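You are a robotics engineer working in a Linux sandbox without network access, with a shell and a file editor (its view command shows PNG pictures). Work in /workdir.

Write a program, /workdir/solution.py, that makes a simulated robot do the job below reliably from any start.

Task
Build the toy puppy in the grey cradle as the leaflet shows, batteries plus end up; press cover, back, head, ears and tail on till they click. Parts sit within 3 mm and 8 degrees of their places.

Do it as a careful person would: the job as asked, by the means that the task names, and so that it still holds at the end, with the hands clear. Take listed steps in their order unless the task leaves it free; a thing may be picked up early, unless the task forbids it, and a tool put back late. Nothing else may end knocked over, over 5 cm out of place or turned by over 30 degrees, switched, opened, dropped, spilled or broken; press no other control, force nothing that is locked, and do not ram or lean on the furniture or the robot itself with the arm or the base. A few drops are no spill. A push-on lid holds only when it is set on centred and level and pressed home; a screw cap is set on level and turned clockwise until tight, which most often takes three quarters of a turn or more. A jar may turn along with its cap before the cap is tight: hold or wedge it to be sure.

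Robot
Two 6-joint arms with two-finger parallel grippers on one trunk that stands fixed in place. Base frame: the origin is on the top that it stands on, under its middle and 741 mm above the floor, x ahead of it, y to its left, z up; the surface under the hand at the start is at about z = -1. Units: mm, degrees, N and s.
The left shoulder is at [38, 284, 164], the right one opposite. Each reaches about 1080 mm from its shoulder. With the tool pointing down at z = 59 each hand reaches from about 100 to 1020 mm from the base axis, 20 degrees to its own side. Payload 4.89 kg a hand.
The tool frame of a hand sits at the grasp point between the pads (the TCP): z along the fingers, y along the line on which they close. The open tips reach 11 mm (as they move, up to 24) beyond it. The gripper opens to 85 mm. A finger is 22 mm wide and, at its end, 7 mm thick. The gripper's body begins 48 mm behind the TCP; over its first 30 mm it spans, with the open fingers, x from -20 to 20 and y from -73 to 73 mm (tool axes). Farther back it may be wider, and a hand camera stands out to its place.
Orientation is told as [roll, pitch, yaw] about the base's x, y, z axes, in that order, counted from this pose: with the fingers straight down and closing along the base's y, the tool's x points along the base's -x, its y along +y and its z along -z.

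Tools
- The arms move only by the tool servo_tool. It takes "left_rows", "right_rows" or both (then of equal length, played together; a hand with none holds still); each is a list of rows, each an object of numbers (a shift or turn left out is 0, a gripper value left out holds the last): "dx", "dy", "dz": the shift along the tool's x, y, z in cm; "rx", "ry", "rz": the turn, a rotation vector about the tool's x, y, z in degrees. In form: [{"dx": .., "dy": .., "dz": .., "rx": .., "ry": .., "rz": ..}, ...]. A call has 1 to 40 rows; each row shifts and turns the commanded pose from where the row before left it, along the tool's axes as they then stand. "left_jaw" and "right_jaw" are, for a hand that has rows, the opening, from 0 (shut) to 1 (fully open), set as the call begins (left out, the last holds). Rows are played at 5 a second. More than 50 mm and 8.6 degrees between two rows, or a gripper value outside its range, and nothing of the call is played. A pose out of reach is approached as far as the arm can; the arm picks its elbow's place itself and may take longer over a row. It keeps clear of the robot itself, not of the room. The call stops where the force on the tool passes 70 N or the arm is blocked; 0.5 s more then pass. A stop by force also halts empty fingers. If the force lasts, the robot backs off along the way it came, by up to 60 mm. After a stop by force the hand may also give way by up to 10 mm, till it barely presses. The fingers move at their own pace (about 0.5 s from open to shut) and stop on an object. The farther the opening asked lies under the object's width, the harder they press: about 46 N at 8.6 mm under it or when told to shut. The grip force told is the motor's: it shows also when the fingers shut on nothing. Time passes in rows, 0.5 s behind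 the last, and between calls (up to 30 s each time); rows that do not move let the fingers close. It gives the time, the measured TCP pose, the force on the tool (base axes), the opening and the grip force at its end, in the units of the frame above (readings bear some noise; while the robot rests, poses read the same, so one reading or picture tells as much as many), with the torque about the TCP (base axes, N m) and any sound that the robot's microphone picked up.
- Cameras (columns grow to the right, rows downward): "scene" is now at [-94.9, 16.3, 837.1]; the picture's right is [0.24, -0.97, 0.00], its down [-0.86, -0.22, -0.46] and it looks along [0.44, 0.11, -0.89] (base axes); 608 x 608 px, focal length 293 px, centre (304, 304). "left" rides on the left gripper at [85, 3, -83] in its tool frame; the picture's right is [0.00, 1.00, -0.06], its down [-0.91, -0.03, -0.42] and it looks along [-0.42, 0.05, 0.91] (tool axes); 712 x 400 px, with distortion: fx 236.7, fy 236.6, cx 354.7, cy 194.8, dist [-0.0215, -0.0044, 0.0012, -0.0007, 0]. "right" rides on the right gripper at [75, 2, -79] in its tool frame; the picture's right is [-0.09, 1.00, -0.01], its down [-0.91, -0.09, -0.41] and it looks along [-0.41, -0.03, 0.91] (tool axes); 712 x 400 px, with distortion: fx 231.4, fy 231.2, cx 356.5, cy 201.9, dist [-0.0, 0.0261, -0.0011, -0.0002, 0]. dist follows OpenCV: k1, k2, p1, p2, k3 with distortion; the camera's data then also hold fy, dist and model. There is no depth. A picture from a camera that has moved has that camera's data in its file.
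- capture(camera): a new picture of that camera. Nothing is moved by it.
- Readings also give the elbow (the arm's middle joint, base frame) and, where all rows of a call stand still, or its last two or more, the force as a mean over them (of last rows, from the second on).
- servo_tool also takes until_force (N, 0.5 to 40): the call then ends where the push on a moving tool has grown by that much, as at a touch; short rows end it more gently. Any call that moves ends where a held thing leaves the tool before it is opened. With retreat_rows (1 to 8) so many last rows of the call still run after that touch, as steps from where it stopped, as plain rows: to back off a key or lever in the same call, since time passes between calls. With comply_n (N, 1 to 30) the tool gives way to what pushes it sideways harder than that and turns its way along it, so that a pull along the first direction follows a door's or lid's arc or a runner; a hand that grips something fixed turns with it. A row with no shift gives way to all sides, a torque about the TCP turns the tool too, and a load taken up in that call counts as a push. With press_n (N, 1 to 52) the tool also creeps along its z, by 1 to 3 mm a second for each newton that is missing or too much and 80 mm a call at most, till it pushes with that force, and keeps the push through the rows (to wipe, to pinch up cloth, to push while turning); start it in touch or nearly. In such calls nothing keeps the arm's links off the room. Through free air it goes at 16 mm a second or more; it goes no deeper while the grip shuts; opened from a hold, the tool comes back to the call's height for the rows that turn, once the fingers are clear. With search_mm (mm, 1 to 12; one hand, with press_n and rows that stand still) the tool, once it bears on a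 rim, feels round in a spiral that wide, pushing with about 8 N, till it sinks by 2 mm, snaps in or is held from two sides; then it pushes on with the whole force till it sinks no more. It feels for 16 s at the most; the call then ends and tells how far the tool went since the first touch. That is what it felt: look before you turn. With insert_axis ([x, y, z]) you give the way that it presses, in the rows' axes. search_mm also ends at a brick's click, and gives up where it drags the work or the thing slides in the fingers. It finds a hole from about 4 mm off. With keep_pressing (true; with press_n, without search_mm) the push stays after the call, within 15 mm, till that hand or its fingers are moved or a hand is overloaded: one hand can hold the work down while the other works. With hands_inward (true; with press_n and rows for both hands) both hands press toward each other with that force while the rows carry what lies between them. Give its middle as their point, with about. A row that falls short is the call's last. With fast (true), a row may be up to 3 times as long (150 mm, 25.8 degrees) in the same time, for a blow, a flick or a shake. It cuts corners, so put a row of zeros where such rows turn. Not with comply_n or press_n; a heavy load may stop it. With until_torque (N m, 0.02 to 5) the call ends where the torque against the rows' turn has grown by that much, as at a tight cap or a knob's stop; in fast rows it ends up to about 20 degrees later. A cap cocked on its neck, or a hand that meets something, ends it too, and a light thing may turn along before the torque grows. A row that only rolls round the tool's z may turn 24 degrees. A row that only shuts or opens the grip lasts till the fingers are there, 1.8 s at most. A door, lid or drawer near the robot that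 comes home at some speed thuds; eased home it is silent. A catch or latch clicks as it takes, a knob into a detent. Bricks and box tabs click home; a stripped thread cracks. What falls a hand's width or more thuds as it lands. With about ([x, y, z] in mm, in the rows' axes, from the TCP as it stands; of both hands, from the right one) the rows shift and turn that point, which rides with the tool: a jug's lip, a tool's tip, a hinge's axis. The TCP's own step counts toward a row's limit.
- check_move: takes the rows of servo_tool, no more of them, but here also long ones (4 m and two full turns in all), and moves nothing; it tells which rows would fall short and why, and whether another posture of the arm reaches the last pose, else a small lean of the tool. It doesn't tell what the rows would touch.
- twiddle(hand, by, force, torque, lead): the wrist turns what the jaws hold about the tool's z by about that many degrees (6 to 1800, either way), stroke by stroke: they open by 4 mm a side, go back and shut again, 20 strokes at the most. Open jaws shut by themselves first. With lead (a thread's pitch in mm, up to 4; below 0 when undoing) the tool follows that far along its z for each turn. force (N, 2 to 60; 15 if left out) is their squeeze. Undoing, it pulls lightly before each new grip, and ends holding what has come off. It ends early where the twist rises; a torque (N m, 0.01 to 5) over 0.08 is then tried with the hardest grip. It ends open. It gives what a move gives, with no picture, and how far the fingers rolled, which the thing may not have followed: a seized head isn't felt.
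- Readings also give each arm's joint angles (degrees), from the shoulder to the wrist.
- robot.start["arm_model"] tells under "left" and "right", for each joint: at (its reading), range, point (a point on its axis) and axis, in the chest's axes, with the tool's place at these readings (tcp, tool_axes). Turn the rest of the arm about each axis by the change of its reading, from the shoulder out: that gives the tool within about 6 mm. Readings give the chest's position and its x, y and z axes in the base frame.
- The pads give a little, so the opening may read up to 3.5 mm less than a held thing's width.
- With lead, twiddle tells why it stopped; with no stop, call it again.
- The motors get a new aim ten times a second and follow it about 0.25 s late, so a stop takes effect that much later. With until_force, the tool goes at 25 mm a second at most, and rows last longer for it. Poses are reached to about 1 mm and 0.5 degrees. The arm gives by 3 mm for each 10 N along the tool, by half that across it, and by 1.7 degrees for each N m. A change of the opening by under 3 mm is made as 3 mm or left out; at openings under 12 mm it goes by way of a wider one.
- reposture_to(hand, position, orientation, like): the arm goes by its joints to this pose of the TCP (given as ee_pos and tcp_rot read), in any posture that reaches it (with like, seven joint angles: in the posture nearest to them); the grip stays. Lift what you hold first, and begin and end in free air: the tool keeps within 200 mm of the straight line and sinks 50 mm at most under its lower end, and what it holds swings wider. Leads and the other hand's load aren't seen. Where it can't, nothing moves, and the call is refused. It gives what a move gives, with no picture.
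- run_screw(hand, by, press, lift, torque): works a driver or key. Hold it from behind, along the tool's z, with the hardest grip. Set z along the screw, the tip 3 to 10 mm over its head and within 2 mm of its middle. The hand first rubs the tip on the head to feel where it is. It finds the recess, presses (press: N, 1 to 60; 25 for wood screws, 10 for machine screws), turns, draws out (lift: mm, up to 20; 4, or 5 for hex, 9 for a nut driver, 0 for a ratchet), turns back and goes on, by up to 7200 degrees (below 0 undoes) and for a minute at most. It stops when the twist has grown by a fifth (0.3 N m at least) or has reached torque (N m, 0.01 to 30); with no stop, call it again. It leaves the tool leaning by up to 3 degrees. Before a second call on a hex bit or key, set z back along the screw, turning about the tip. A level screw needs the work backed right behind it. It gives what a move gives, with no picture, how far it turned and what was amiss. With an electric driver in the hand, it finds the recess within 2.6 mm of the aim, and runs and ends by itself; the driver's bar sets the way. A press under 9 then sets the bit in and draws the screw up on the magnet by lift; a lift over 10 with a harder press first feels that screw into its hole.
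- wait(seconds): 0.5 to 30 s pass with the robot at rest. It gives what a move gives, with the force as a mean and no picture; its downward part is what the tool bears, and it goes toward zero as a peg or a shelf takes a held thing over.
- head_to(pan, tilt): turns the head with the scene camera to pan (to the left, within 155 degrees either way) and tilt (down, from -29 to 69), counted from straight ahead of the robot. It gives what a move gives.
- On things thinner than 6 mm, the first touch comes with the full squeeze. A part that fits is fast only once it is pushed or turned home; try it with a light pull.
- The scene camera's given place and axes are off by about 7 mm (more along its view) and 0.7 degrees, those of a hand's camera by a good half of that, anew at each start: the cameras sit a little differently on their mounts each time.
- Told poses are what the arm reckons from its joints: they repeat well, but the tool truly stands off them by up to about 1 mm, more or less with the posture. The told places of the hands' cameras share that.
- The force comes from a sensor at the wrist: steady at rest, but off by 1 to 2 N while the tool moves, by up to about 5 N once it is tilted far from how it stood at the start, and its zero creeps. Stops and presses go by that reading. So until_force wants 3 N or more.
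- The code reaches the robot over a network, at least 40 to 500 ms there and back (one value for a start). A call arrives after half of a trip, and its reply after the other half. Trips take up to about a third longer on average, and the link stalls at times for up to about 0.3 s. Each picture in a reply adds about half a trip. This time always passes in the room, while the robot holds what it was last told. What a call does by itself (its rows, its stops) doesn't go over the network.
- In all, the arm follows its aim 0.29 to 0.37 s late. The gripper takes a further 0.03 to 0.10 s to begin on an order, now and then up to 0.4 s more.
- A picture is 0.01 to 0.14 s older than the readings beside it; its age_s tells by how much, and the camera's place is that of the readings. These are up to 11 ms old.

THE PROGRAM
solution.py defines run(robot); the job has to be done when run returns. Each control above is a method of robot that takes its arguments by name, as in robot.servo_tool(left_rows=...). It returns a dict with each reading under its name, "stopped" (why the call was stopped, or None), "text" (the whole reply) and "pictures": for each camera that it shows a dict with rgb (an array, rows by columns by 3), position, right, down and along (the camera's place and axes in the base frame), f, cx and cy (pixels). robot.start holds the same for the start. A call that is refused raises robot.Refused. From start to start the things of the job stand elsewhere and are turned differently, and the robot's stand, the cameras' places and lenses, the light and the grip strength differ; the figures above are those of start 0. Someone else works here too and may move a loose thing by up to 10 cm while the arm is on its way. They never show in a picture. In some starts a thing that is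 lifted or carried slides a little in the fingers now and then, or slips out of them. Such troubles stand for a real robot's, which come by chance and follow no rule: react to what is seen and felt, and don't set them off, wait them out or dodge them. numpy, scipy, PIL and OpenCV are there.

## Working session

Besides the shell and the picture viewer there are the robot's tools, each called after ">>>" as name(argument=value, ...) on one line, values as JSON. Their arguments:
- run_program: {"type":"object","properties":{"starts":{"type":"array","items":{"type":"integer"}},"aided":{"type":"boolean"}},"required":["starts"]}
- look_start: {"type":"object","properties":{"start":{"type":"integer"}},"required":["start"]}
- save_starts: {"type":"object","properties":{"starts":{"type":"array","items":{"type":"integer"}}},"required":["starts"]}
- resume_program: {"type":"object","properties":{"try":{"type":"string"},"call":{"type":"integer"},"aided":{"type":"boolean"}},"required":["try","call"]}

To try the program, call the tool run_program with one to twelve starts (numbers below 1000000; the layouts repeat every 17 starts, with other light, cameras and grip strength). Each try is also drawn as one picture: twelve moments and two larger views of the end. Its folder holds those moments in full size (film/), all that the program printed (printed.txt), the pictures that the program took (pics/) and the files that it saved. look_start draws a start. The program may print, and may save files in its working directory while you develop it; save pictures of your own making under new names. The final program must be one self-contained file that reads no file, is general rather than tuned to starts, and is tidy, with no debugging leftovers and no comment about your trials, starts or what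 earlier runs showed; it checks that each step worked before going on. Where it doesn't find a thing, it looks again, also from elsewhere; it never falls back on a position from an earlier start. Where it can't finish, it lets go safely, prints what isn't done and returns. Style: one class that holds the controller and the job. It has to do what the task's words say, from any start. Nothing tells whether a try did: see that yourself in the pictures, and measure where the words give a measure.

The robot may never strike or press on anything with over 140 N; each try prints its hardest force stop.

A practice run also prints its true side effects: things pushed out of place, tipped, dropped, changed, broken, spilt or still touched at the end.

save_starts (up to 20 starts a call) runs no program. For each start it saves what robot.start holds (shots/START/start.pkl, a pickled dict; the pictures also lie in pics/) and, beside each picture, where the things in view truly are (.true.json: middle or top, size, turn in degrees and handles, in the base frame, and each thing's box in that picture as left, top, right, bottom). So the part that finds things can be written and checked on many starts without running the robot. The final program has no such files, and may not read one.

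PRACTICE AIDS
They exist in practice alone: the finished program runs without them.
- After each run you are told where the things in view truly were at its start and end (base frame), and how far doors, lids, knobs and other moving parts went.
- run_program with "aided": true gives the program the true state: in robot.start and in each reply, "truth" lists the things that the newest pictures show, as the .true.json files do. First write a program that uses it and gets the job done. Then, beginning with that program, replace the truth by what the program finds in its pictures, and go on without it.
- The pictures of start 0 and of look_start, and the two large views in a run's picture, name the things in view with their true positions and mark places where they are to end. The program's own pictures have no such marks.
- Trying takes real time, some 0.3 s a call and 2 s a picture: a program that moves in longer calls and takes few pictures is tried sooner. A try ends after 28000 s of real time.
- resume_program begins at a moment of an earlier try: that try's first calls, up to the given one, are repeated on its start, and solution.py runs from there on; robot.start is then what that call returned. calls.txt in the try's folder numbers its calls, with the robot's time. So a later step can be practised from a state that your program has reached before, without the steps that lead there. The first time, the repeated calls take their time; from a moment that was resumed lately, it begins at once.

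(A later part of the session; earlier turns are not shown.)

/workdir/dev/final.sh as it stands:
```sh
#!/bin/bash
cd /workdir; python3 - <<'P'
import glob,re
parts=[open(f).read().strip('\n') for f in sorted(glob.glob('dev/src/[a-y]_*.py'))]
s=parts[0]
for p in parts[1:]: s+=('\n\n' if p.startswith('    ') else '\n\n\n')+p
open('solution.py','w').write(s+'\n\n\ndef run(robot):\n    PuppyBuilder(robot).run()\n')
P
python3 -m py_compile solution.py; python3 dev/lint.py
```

View /tmp/a.jpg

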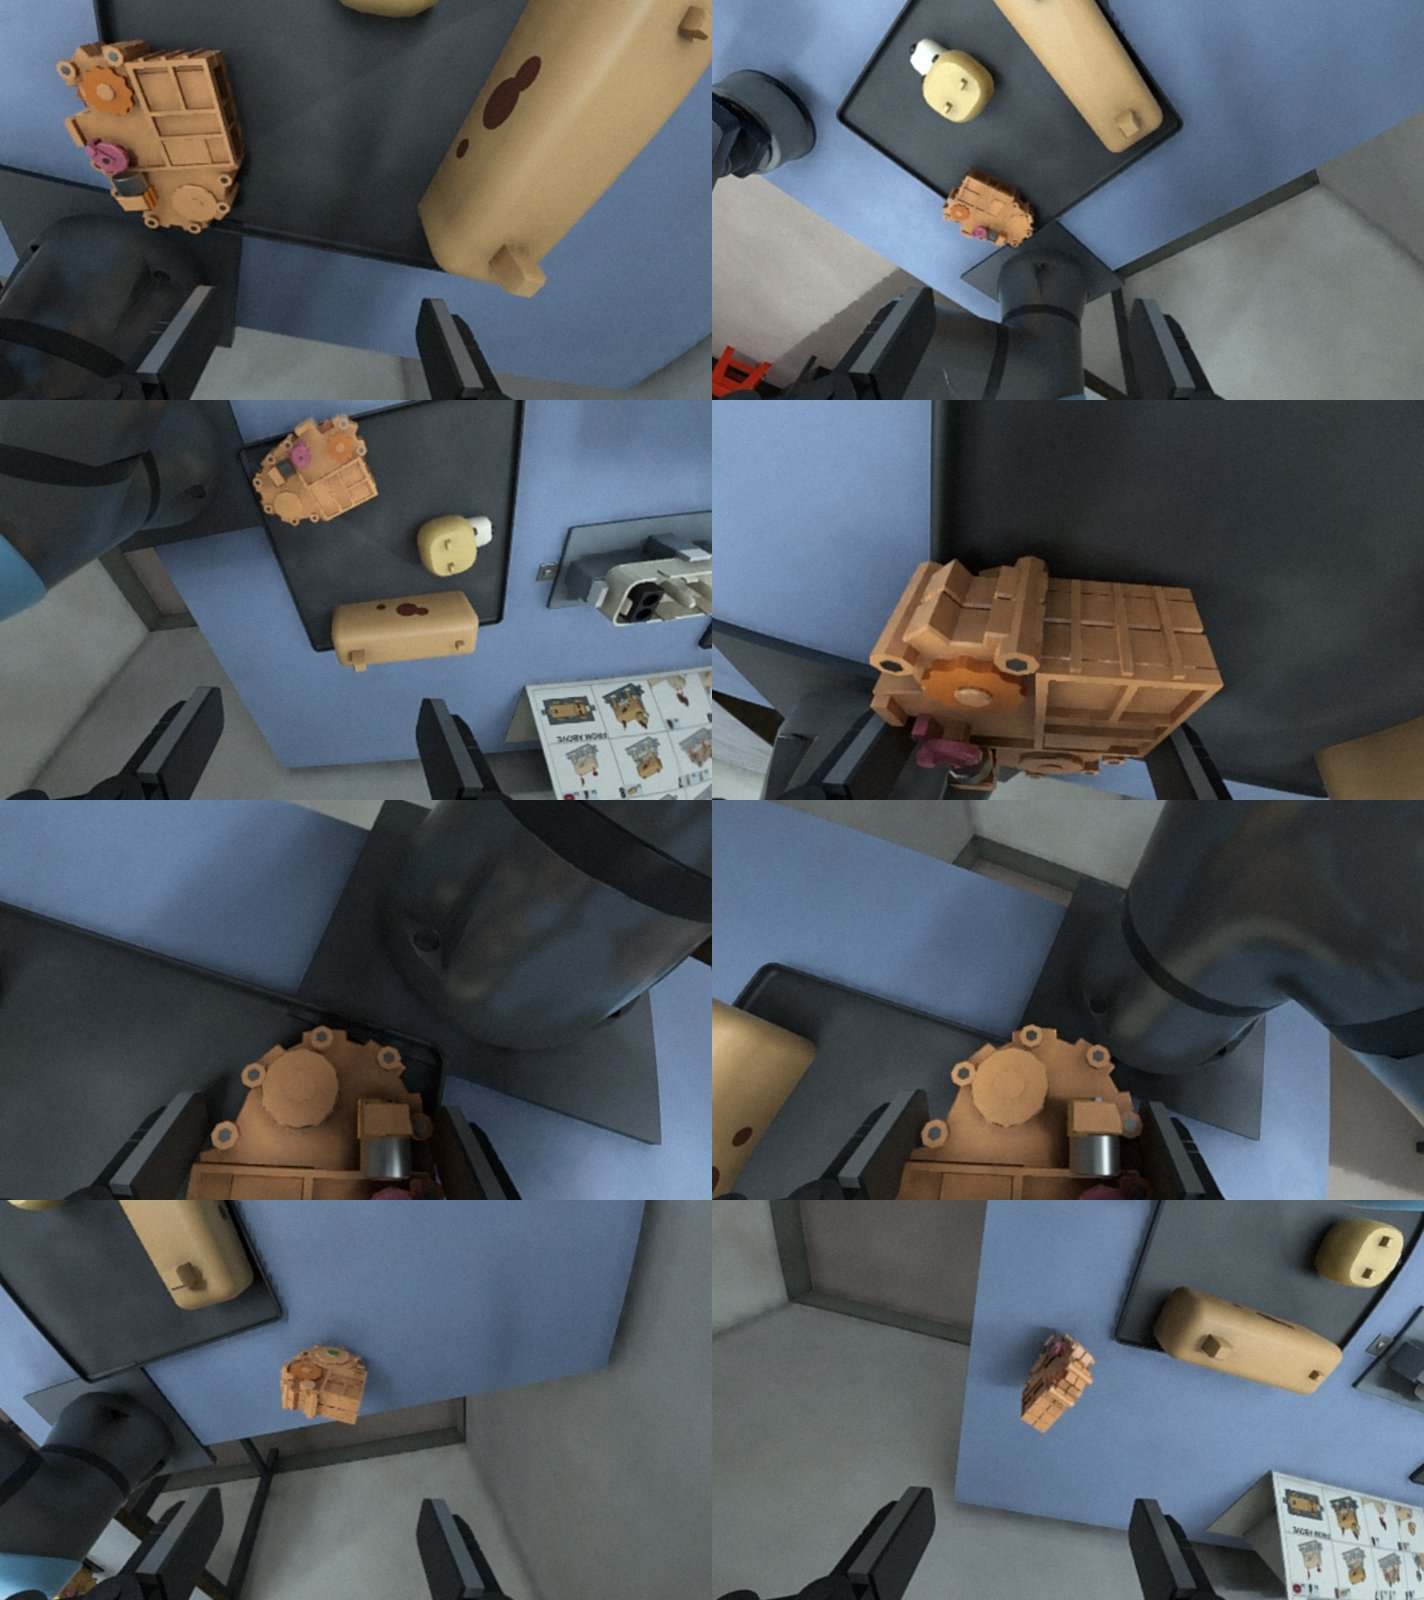

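```bash
cd /workdir && python3 - <<'P'
import cv2,numpy as np
d='runs/054_start3033/pics/'
n=['049_right','054_right','057_right','060_right','066_right','069_right']
im=[cv2.imread(d+x+'.png') for x in n]
rows=[np.hstack(im[i:i+2]) for i in range(0,6,2)]
cv2.imwrite('/tmp/a.jpg',np.vstack(rows),[1,85])
P
sed -n 50,75p runs/054_start3033/log.txt | cut -c1-200
```

```text
   cand battery [([422.0, 536.0, 25.0], 1.0, 2.11), ([422.0, 536.0, 25.0], 1.0, 2.02), ([432.0, 454.0, 25.0], 1.0, 1.99)]
   cand collar [([423.0, 336.0, 4.0], 1.0, 2.24), ([424.0, 328.0, 4.0], 1.0, 0.69), ([417.0, 330.0, 4.0], 1.0, 0.51)]
   cand ear [([299.0, 375.0, 14.0], 1.0, 2.59), ([299.0, 375.0, 14.0], 1.0, 2.55), ([299.0, 375.0, 14.0], 1.0, 2.55)]
   cand cover [([414.0, 410.0, 9.0], 1.0, 1.58), ([409.0, 415.0, 9.0], 1.0, 0.89), ([423.0, 401.0, 9.0], 1.0, 0.75)]
   cand back [([321.0, -191.0, 43.0], 1.0, 2.37), ([321.0, -191.0, 43.0], 1.0, 1.77), ([323.0, -137.0, 43.0], 1.0, 0.9)]
   cand belly [([114.0, -205.0, 20.0], 1.0, 2.23), ([114.0, -205.0, 20.0], 1.0, 1.73), ([121.0, -258.0, 20.0], 1.0, 0.9)]
   cand gearbox [([217.0, -258.0, 40.0], 1.0, 1.89), ([213.0, -210.0, 40.0], 1.0, 0.64), ([201.0, -210.0, 40.0], 1.0, 0.57)]
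   cand head [([210.0, -120.0, 26.0], 1.0, 2.15), ([213.0, -145.0, 26.0], 1.0, 1.37), ([224.0, -128.0, 26.0], 1.0, 0.77)]
STATE work belly 42
PLAN #42 t110 cpu32 belly [ 114.4 -205.1   -1.8] [  0.    0.  -83.2] right cost 1.8 [-3.6  0.  37.7] lean [  0. -12.] yaw 0.0  w 61.6 open 79.6
   #43 t143 r 31 [ 114.  -201.5  100.9] lean [-11.9  -1.4] yaw -83.2 err [-0.4 -1.2 -0.3] F [0.73 0.4  0.72] w 76.0    
   look s018 right #44
   fit belly s018 x [ 0.2 -0.3  0.   0.   0.  -0.1] m 2.15 
   cand belly [([115.0, -205.0, 20.0], 1.0, 2.16), ([115.0, -205.0, 20.0], 1.0, 1.74)]
   fit gearbox s018 x [-0.5  0.1  0.   0.   0.  -0.3] m 1.81 
   fit head s018 x [-0.3 -0.2  0.   0.   0.  -0.4] m 1.66 
   #45 t145 r 1 [ 114.2 -201.8   96.6] lean [-11.9  -1.4] yaw -83.3 err [ 0.1  0.1 -0.2] F [0.1 0.8 0.9] w 79.9    
   #46 t149 r 13 [ 114.2 -201.8   35.9] lean [-11.9  -1.4] yaw -83.3 err [0.5 0.1 0. ] F [0.6 0.5 0.9] w 79.9 {'until_force': 5}   
   look s019 right #47
   fit belly s019 x [0.2 0.2 0.  0.  0.  0. ] m 1.49 
   #48 t151 r 2 [ 114.7 -201.7   35.9] lean [-11.9  -1.1] yaw -83.4 err [-0.1  0.1 -0.1] F [0.44 0.27 1.05] w 61.6    
   #49 t153 r 4 [ 114.6 -201.6   35.8] lean [-12.1  -1.2] yaw -83.1 err [0.  0.1 0.2] F [0.18 0.1  1.87] w 61.6    
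   #50 t154 r 3 [ 114.6 -201.5   48. ] lean [-12.1  -1.2] yaw -83.1 err [-0.1 -0.1 -0.7] F [ 0.1  0.  -1.3] w 61.6 {'until_force': 20}   
   #51 t156 r 6 [ 114.5 -201.6  102.3] lean [-12.1  -1.3] yaw -83.1 err [-0.1  0.2  0.5] F [ 0.2  0.1 -1.4] w 61.6    
   look s020 right #52
   track belly first 1.86 best 1.86   [0. 0. 0.] [ 0.  0. -0.]
```

View /tmp/a.jpg

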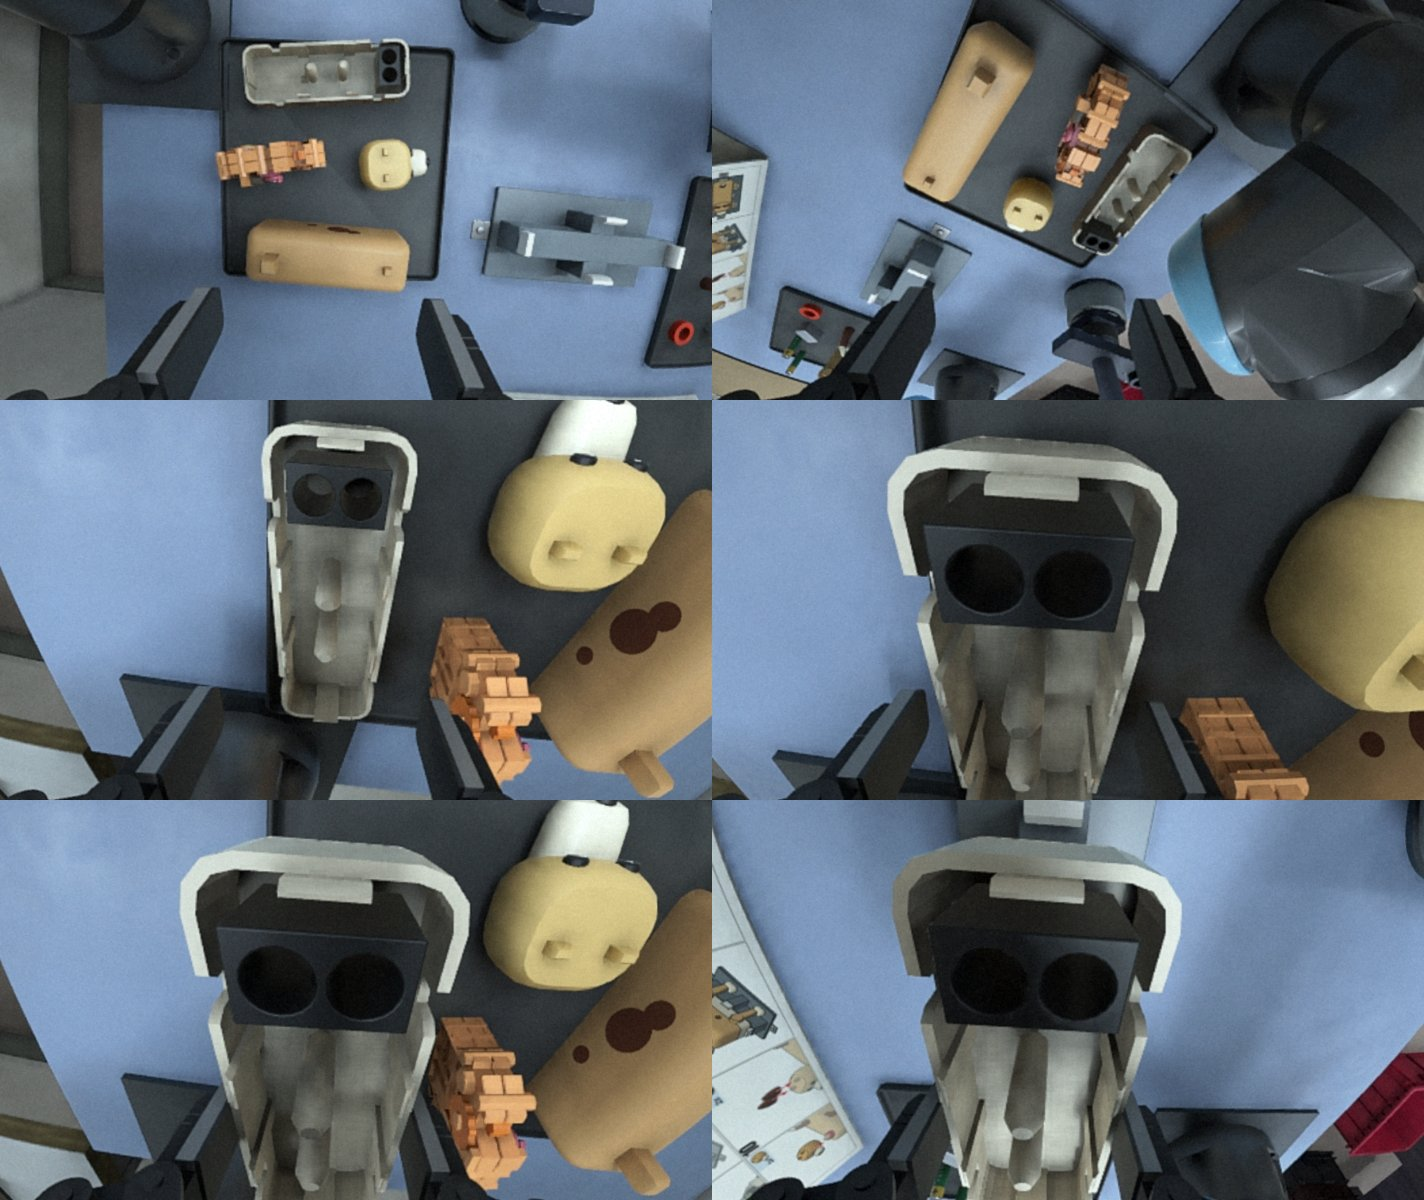

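```bash
cd /workdir && sed -n 75,104p runs/054_start3033/log.txt | cut -c1-200; ls runs/054_start3033/film
```

```text
   track belly first 1.86 best 1.86   [0. 0. 0.] [ 0.  0. -0.]
   #53 t165 r 28 [291.  122.9 154.6] lean [12.2 -0.4] yaw 87.9 err [ 0.8 -0.3  0.3] F [-0.33 -0.98 -1.17] w 61.6    
   look s021 right #54
   track belly first 1.95 best 1.95   [0. 0. 0.] [ 0.  0. -0.]
   #55 t170 r 10 [291.  122.9 109.6] lean [12.2 -0.4] yaw 87.9 err [-0.1  0.1  0.6] F [-0.2 -0.6 -0.9] w 61.6 {'until_force': 5}   
   look s022 right #56
   #57 t178 l 28 [423.3 162.1 227.6] lean [-11.6  43.5] yaw -165.0 err [0.1 0.3 0.3] F [ 0.92 -0.23  0.18] w 76.3    
   look s023 left #58
   belly s022,s023 x [-0.3  0.4  0.4 -0.1 -0.1  0.1] m 1.97 slack [-0.4 -0.6 -0.1]
LINE [1.97, 1.95, 1.01, 0.98, 0.95] [-0.3  0.4  0.4] [-0.1 -0.1  0.1]
   #59 t181 r 5 [291.  122.  101.9] lean [12.1 -0.5] yaw 88.0 err [-0.3  0.1 -0.3] F [-0.3 -0.8 -0.6] w 61.6 {'until_force': 5}   
   #60 t184 r 14 [291. 122.  79.] lean [12.1 -0.5] yaw 88.0 err [-0.1  0.2  4.3] F [-0.5 -0.7  1.3] w 61.6 {'until_force': 5} NOT stopped in row 14 (right hand): FORCE; the commanded pose now lies on 
   #61 t187 r 8 [291.  122.   83.3] lean [12.1 -0.5] yaw 88.0 err [ 0.2  0.2 -0.2] F [-1.36 -2.38  6.02] w 61.6 {'press_n': 8.0}   
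   #62 t190 r 8 [291.2 122.2  83.1] lean [12.6 -0.6] yaw 87.9 err [-0.5  0.   0.2] F [ 2.24 -0.88  0.93] w 61.6 {'press_n': 1.0}   
INSERT touch:0.3 8(6):0.1 1(1):0.3 [-0.3  0.2]
   #63 t191 r 1 [290.7 122.2  83.3] lean [12.4 -0.5] yaw 87.8 err [ 0.   0.1 -0.1] F [ 0.24 -0.86  0.03] w 68.8    
   #64 t193 r 6 [290.7 122.3 138.2] lean [11.9 -0.6] yaw 87.8 err [-0.1 -0.6 -0.4] F [-0.3 -1.3 -0.5] w 68.8    
   #65 t194 r 1 [290.6 121.7 137.8] lean [12.  -0.6] yaw 87.8 err [ 0. -0.  0.] F [-0.27 -0.88 -0.6 ] w 76.0    
   look s024 left #66
   look s025 right #67
INSPECT belly True [0.1 0.4 0.2] [ 0.1 -0.1 -0.2] [2.17, 2.16, 1.04] 
STATE work gearbox 67
PLAN #67 t194 cpu39 gearbox [ 214.7 -258.5   -1.9] [  0.    0.  -78.7] right cost 1.1 [-1.7  2.3 69.6] lean [  0. -12.] yaw 0.0  w 42.4 open 60.4
   #68 t202 l 28 [400. 560. 360.] lean [0. 0.] yaw 0.0 err [ 0.2  0.3 -0.2] F [-0.37 -0.18 -0.4 ] w 76.3    
   #69 t208 r 26 [ 216.7 -256.4  127.7] lean [-11.8  -2.3] yaw -78.7 err [ 1.5  0.1 -1. ] F [ 0.54 -0.05  0.33] w 76.0    
   look s026 right #70
   fit gearbox s026 x [-0.3  0.8  0.   0.   0.   1.5] m 0.09 
   cand gearbox [([157.0, -202.0, 40.0], 1.0, 0.52), ([157.0, -233.0, 40.0], 1.0, 0.41), ([157.0, -202.0, 40.0], 1.0, 0.37)]
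TROUBLE #70 RuntimeError('it is no longer where it was')
STATE recover 70
00_0s.png
01_37s.png
02_93s.png
03_151s.png
04_202s.png
05_349s.png
06_449s.png
07_646s.png
08_803s.png
09_1000s.png
10_1374s.png
11_1491s.png
```

```bash
cd /workdir && python3 - <<'P'
import cv2,numpy as np
d='runs/054_start3033/'
a=cv2.imread(d+'film/04_202s.png');b=cv2.imread(d+'film/02_93s.png');print(a.shape)
h,w=a.shape[:2]
def c(x): return cv2.resize(x[int(h*.42):int(h*.72),int(w*.48):int(w*.78)],(712,712),interpolation=cv2.INTER_CUBIC)
top=np.hstack([c(b),c(a)])
bot=np.hstack([cv2.imread(d+'pics/'+x+'.png') for x in ('083_left','084_right')])
cv2.imwrite('/tmp/a.jpg',np.vstack([top,bot]),[1,85])
P
```

```text
(400, 640, 3)
```

View /tmp/a.jpg

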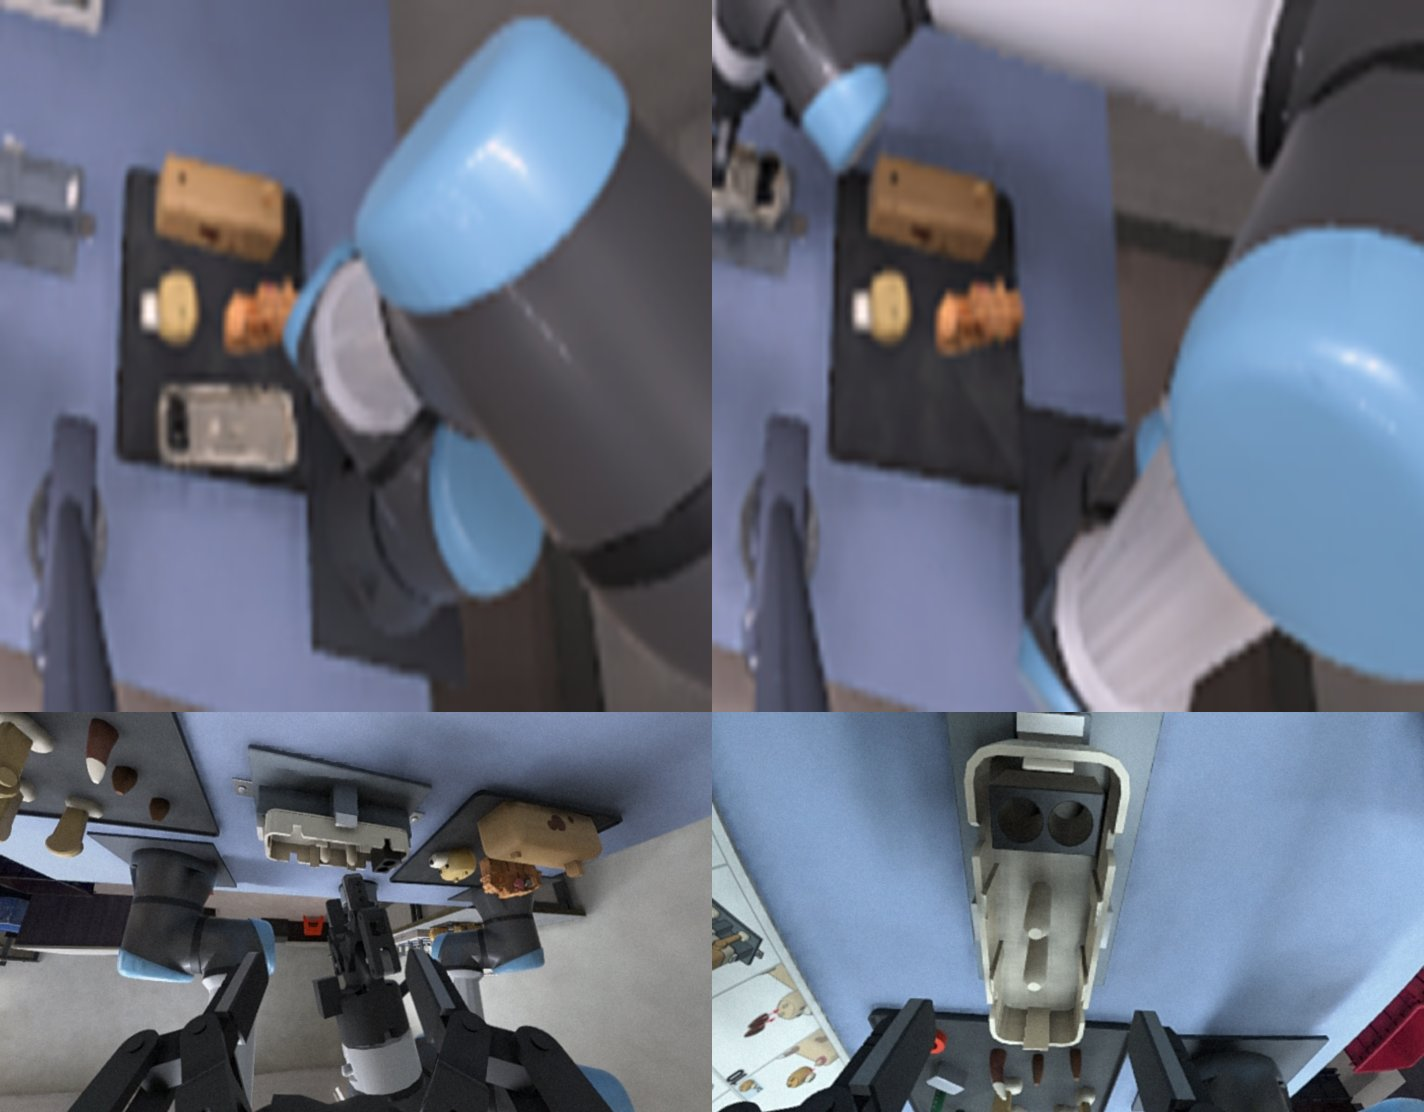

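```bash
cd /workdir && for d in runs/0{25,27,34,37,44,45,54}_*; do n=${d##*start}; echo "$((n%17)) $n $(grep -h 'no longer\|been moved' $d/printed.txt | cut -d: -f1 | tr '\n' ' ')"; done | sort -n | awk 'NF>2 || $1==7'; cat dev/src/c_arm.py | sed -n 1,110p
```

```text
0 119 belly 
0 3009 belly 
0 3026 back back 
1 2007 cover 
2 3011 gearbox 
3 105 head 
3 3012 collar 
3 3029 cover 
4 3013 belly 
4 3030 head 
5 107 collar 
5 3014 head 
7 109 belly 
7 126 
7 3016 
7 3033 gearbox 
8 3034 head 
9 111 gearbox 
10 112 belly belly belly belly belly belly belly belly belly belly 
11 130 back 
12 2001 head 
12 3004 cover 
13 3022 collar 
14 116 back 
15 100 belly 
15 2004 back back back back 
# ------------------------------------------------------------------- arms and grippers

HANDS = {'left': 1, 'right': -1}
DOWN = turn(y=180).round()


def other(hand):
    return 'left' if hand == 'right' else 'right'


def tip_reach(opening):
    """How far the fingertips stand out beyond the TCP."""
    return np.sqrt(57.15 ** 2 - (opening / 2 - 6) ** 2) - 32.97


def finger_solids(opening):
    """The fingertips as the hand's camera sees them."""
    pad = [(-11.1, -37.2), (11.1, -37.2), (11.1, -4.6), (9.7, -1.2), (6.3, 0.2),
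           (-6.3, 0.2), (-9.7, -1.2), (-11.1, -4.6)]
    back = [rectangle(-6.1, 6.1, 6.7, y, z) for y, z in ((14.1, -34), (14, -9.5), (11.8, -5.1))]
    place = shift(0, opening / 2, tip_reach(opening))
    return paired(placed(place, slab(pad, (0.2, 1.6, 6.7), 'grey black')),
                  placed(place, loft(back, 'black', (False, True))))


def gripper_solids(opening):
    """A hull round all of the gripper that can hide something from its camera."""
    y, z = opening / 2, tip_reach(opening)
    links = [rectangle(-21, 21, 10, 75, -60), rectangle(-21, 21, y - 1, y + 30, z - 45),
             rectangle(-18, 18, y - 1, y + 26, z - 35), rectangle(-8, 8, y + 4, y + 16, z - 33),
             rectangle(-8, 8, y + 4, y + 15, z - 4)]
    return [box(-22, 22, -45, 45, -80, -48, 'black'),
            *paired(box(-11.5, 11.5, y - 0.5, y + 7.5, z - 38, z + 0.3, 'black'), loft(links, 'black'))]


def hand_boxes(opening, closed):
    """Middles and half sizes of boxes round a hand that closes from one opening to another."""
    inner, outer, low, high = closed / 2, opening / 2, tip_reach(opening), tip_reach(closed)
    spans = [(-11, 11, inner, outer + 7, low - 37, high), (-6.5, 6.5, inner, outer + 12.5, low - 37, high - 4.5),
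             (-6.5, 6.5, inner, outer + 14.5, low - 37, high - 7), (-20, 20, inner, outer + 16, -60, high - 36),
             (-14, 14, inner, outer + 33, -60, high - 42)]
    spans += [(x0, x1, -y1, -y0, z0, z1) for x0, x1, y0, y1, z0, z1 in spans]
    spans += [(-20, 20, -73, 73, -90, -42), (-42, 42, -45, 45, -260, -72), (-75, 110, -30, 30, -140, -64)]
    spans = np.array(spans).reshape(-1, 3, 2)
    return spans.mean(2), np.ptp(spans, axis=2) / 2


def box_gap(pose, boxes, points):
    """The least distance from the boxes at a pose to the points."""
    axes = carry(inv(pose), points).T.astype(np.float32, order='C')
    middles, halves = np.float32(boxes)[..., None]
    return np.sqrt((np.maximum(abs(axes - middles) - halves, 0) ** 2).sum(1).min(initial=np.inf))


def box_bottom(pose, boxes):
    return (carry(pose, boxes[0])[:, 2] - boxes[1] @ abs(pose[2, :3])).min()


def spheres(*capsules):
    """Rows of x, y, z and radius along capsules."""
    return np.vstack([np.linspace([*a, radius], [*b, radius], 2 + int(norm(b - a) / 40))
                      for a, b, radius in capsules])


MAST = np.vstack([[0, 0, 30, 60], np.linspace([0, 0, 0, 40], [-200, 0, 800, 25], 25)])
FENCE = np.array([720, 830])  # ahead and to either side; a wall stands right behind the table


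def sphere_gap(these, those):
    return (cdist(these[:, :3], those[:, :3]) - these[:, 3:] - those[:, 3]).min()


def posture(hand, tool):
    """The arm at a tool pose, elbow up, or None; its gap is negative where it cannot take that posture."""
    side, up = HANDS[hand], np.array([0.0, 0.0, 1.0])
    base = np.array([60.0, 420.0 * side, 164.0])
    x, _, z, tcp = tool[:3].T
    outer = tcp - 242 * z
    ahead, across = (outer - base)[:2]
    if np.hypot(ahead, across) < 150:
        return None
    pan = np.arctan2(across, ahead) + side * np.arcsin(134 / np.hypot(ahead, across))
    along = np.array([np.cos(pan), np.sin(pan), 0.0])
    axle = side * np.array([along[1], -along[0], 0.0])
    link = side * unit(np.cross(axle, z))
    inner = outer - 100 * link
    out, rise = (inner - base) @ along, (inner - base)[2]
    bend = np.arccos(np.clip((out ** 2 + rise ** 2 - 425 ** 2 - 392 ** 2) / (2 * 425 * 392), -1, 1))
    roll = np.degrees(np.arctan2(-side * x @ np.cross(link, z), -x @ link))
    spare = min(np.degrees(bend) - 15, 163 - np.degrees(bend), 171 - abs(roll), 150 * (0.94 - abs(z @ axle)))
    lift = np.arctan2(out, rise) - np.arctan2(392 * np.sin(bend), 425 + 392 * np.cos(bend))
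    elbow = base + 425 * (along * np.sin(lift) + up * np.cos(lift))
    shoulder = base + 138 * axle
    trunk = spheres((base - 164 * up, base, 70), (base, shoulder, 70), (shoulder, elbow + 138 * axle, 70))
    wrist = spheres((inner, outer, 76), (outer, tcp - 130 * z, 76), (tcp - 100 * z, tcp - 50 * z, 48),
                    (*carry(tool, [(0, 50, -50), (0, -50, -50)]), 45),
                    (*carry(tool, [(0, 45, 0), (0, -45, 0)]), 34),
                    (*carry(tool, [(85, 0, -83), (85, 0, -93)]), 30))
    forearm = spheres((elbow, inner - 134 * axle, 65), (inner - 134 * axle, inner, 65))
    body = np.vstack([trunk, forearm, wrist])
    return Record(body=body, trunk=trunk, limb=np.vstack([forearm, wrist[:4]]),
                  pan=np.degrees(pan), winding=np.degrees(pan) + side * roll,
                  gap=min(sphere_gap(wrist, trunk), sphere_gap(body, MAST), 2 * spare))


def load_gap(hand, tool, mesh, pose, beside):
    """How far a part held at a pose in the tool's frame is from both shoulders and the mast."""
    arms = posture(hand, tool), posture(other(hand), beside)
    load = np.insert(carry(tool @ pose, mesh.bulk[::20]), 3, 20, axis=1)
    return sphere_gap(load, np.vstack([MAST] + [arm.trunk for arm in arms if arm]))
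```

```bash
cd /workdir && bash dev/final.sh && cp solution.py dev/final_v3.py && cp -r dev/src dev/src_v7 && wc -l solution.py && grep -n "open(\|truth\|pickle\|imwrite\|print(" solution.py; tail -5 solution.py
```

```text
unused globals ['run']
unused methods ['__init__']
unread attrs set()
long [] blank False
1971 solution.py
1942:                print(f'{steps[0].name}: {trouble}; trying again')
1963:            print(f'Stopped: {trouble}')
1967:        print('Not done: ' + ', '.join(undone) if undone else 'The puppy is built.')
        print('Not done: ' + ', '.join(undone) if undone else 'The puppy is built.')


def run(robot):
    PuppyBuilder(robot).run()
```

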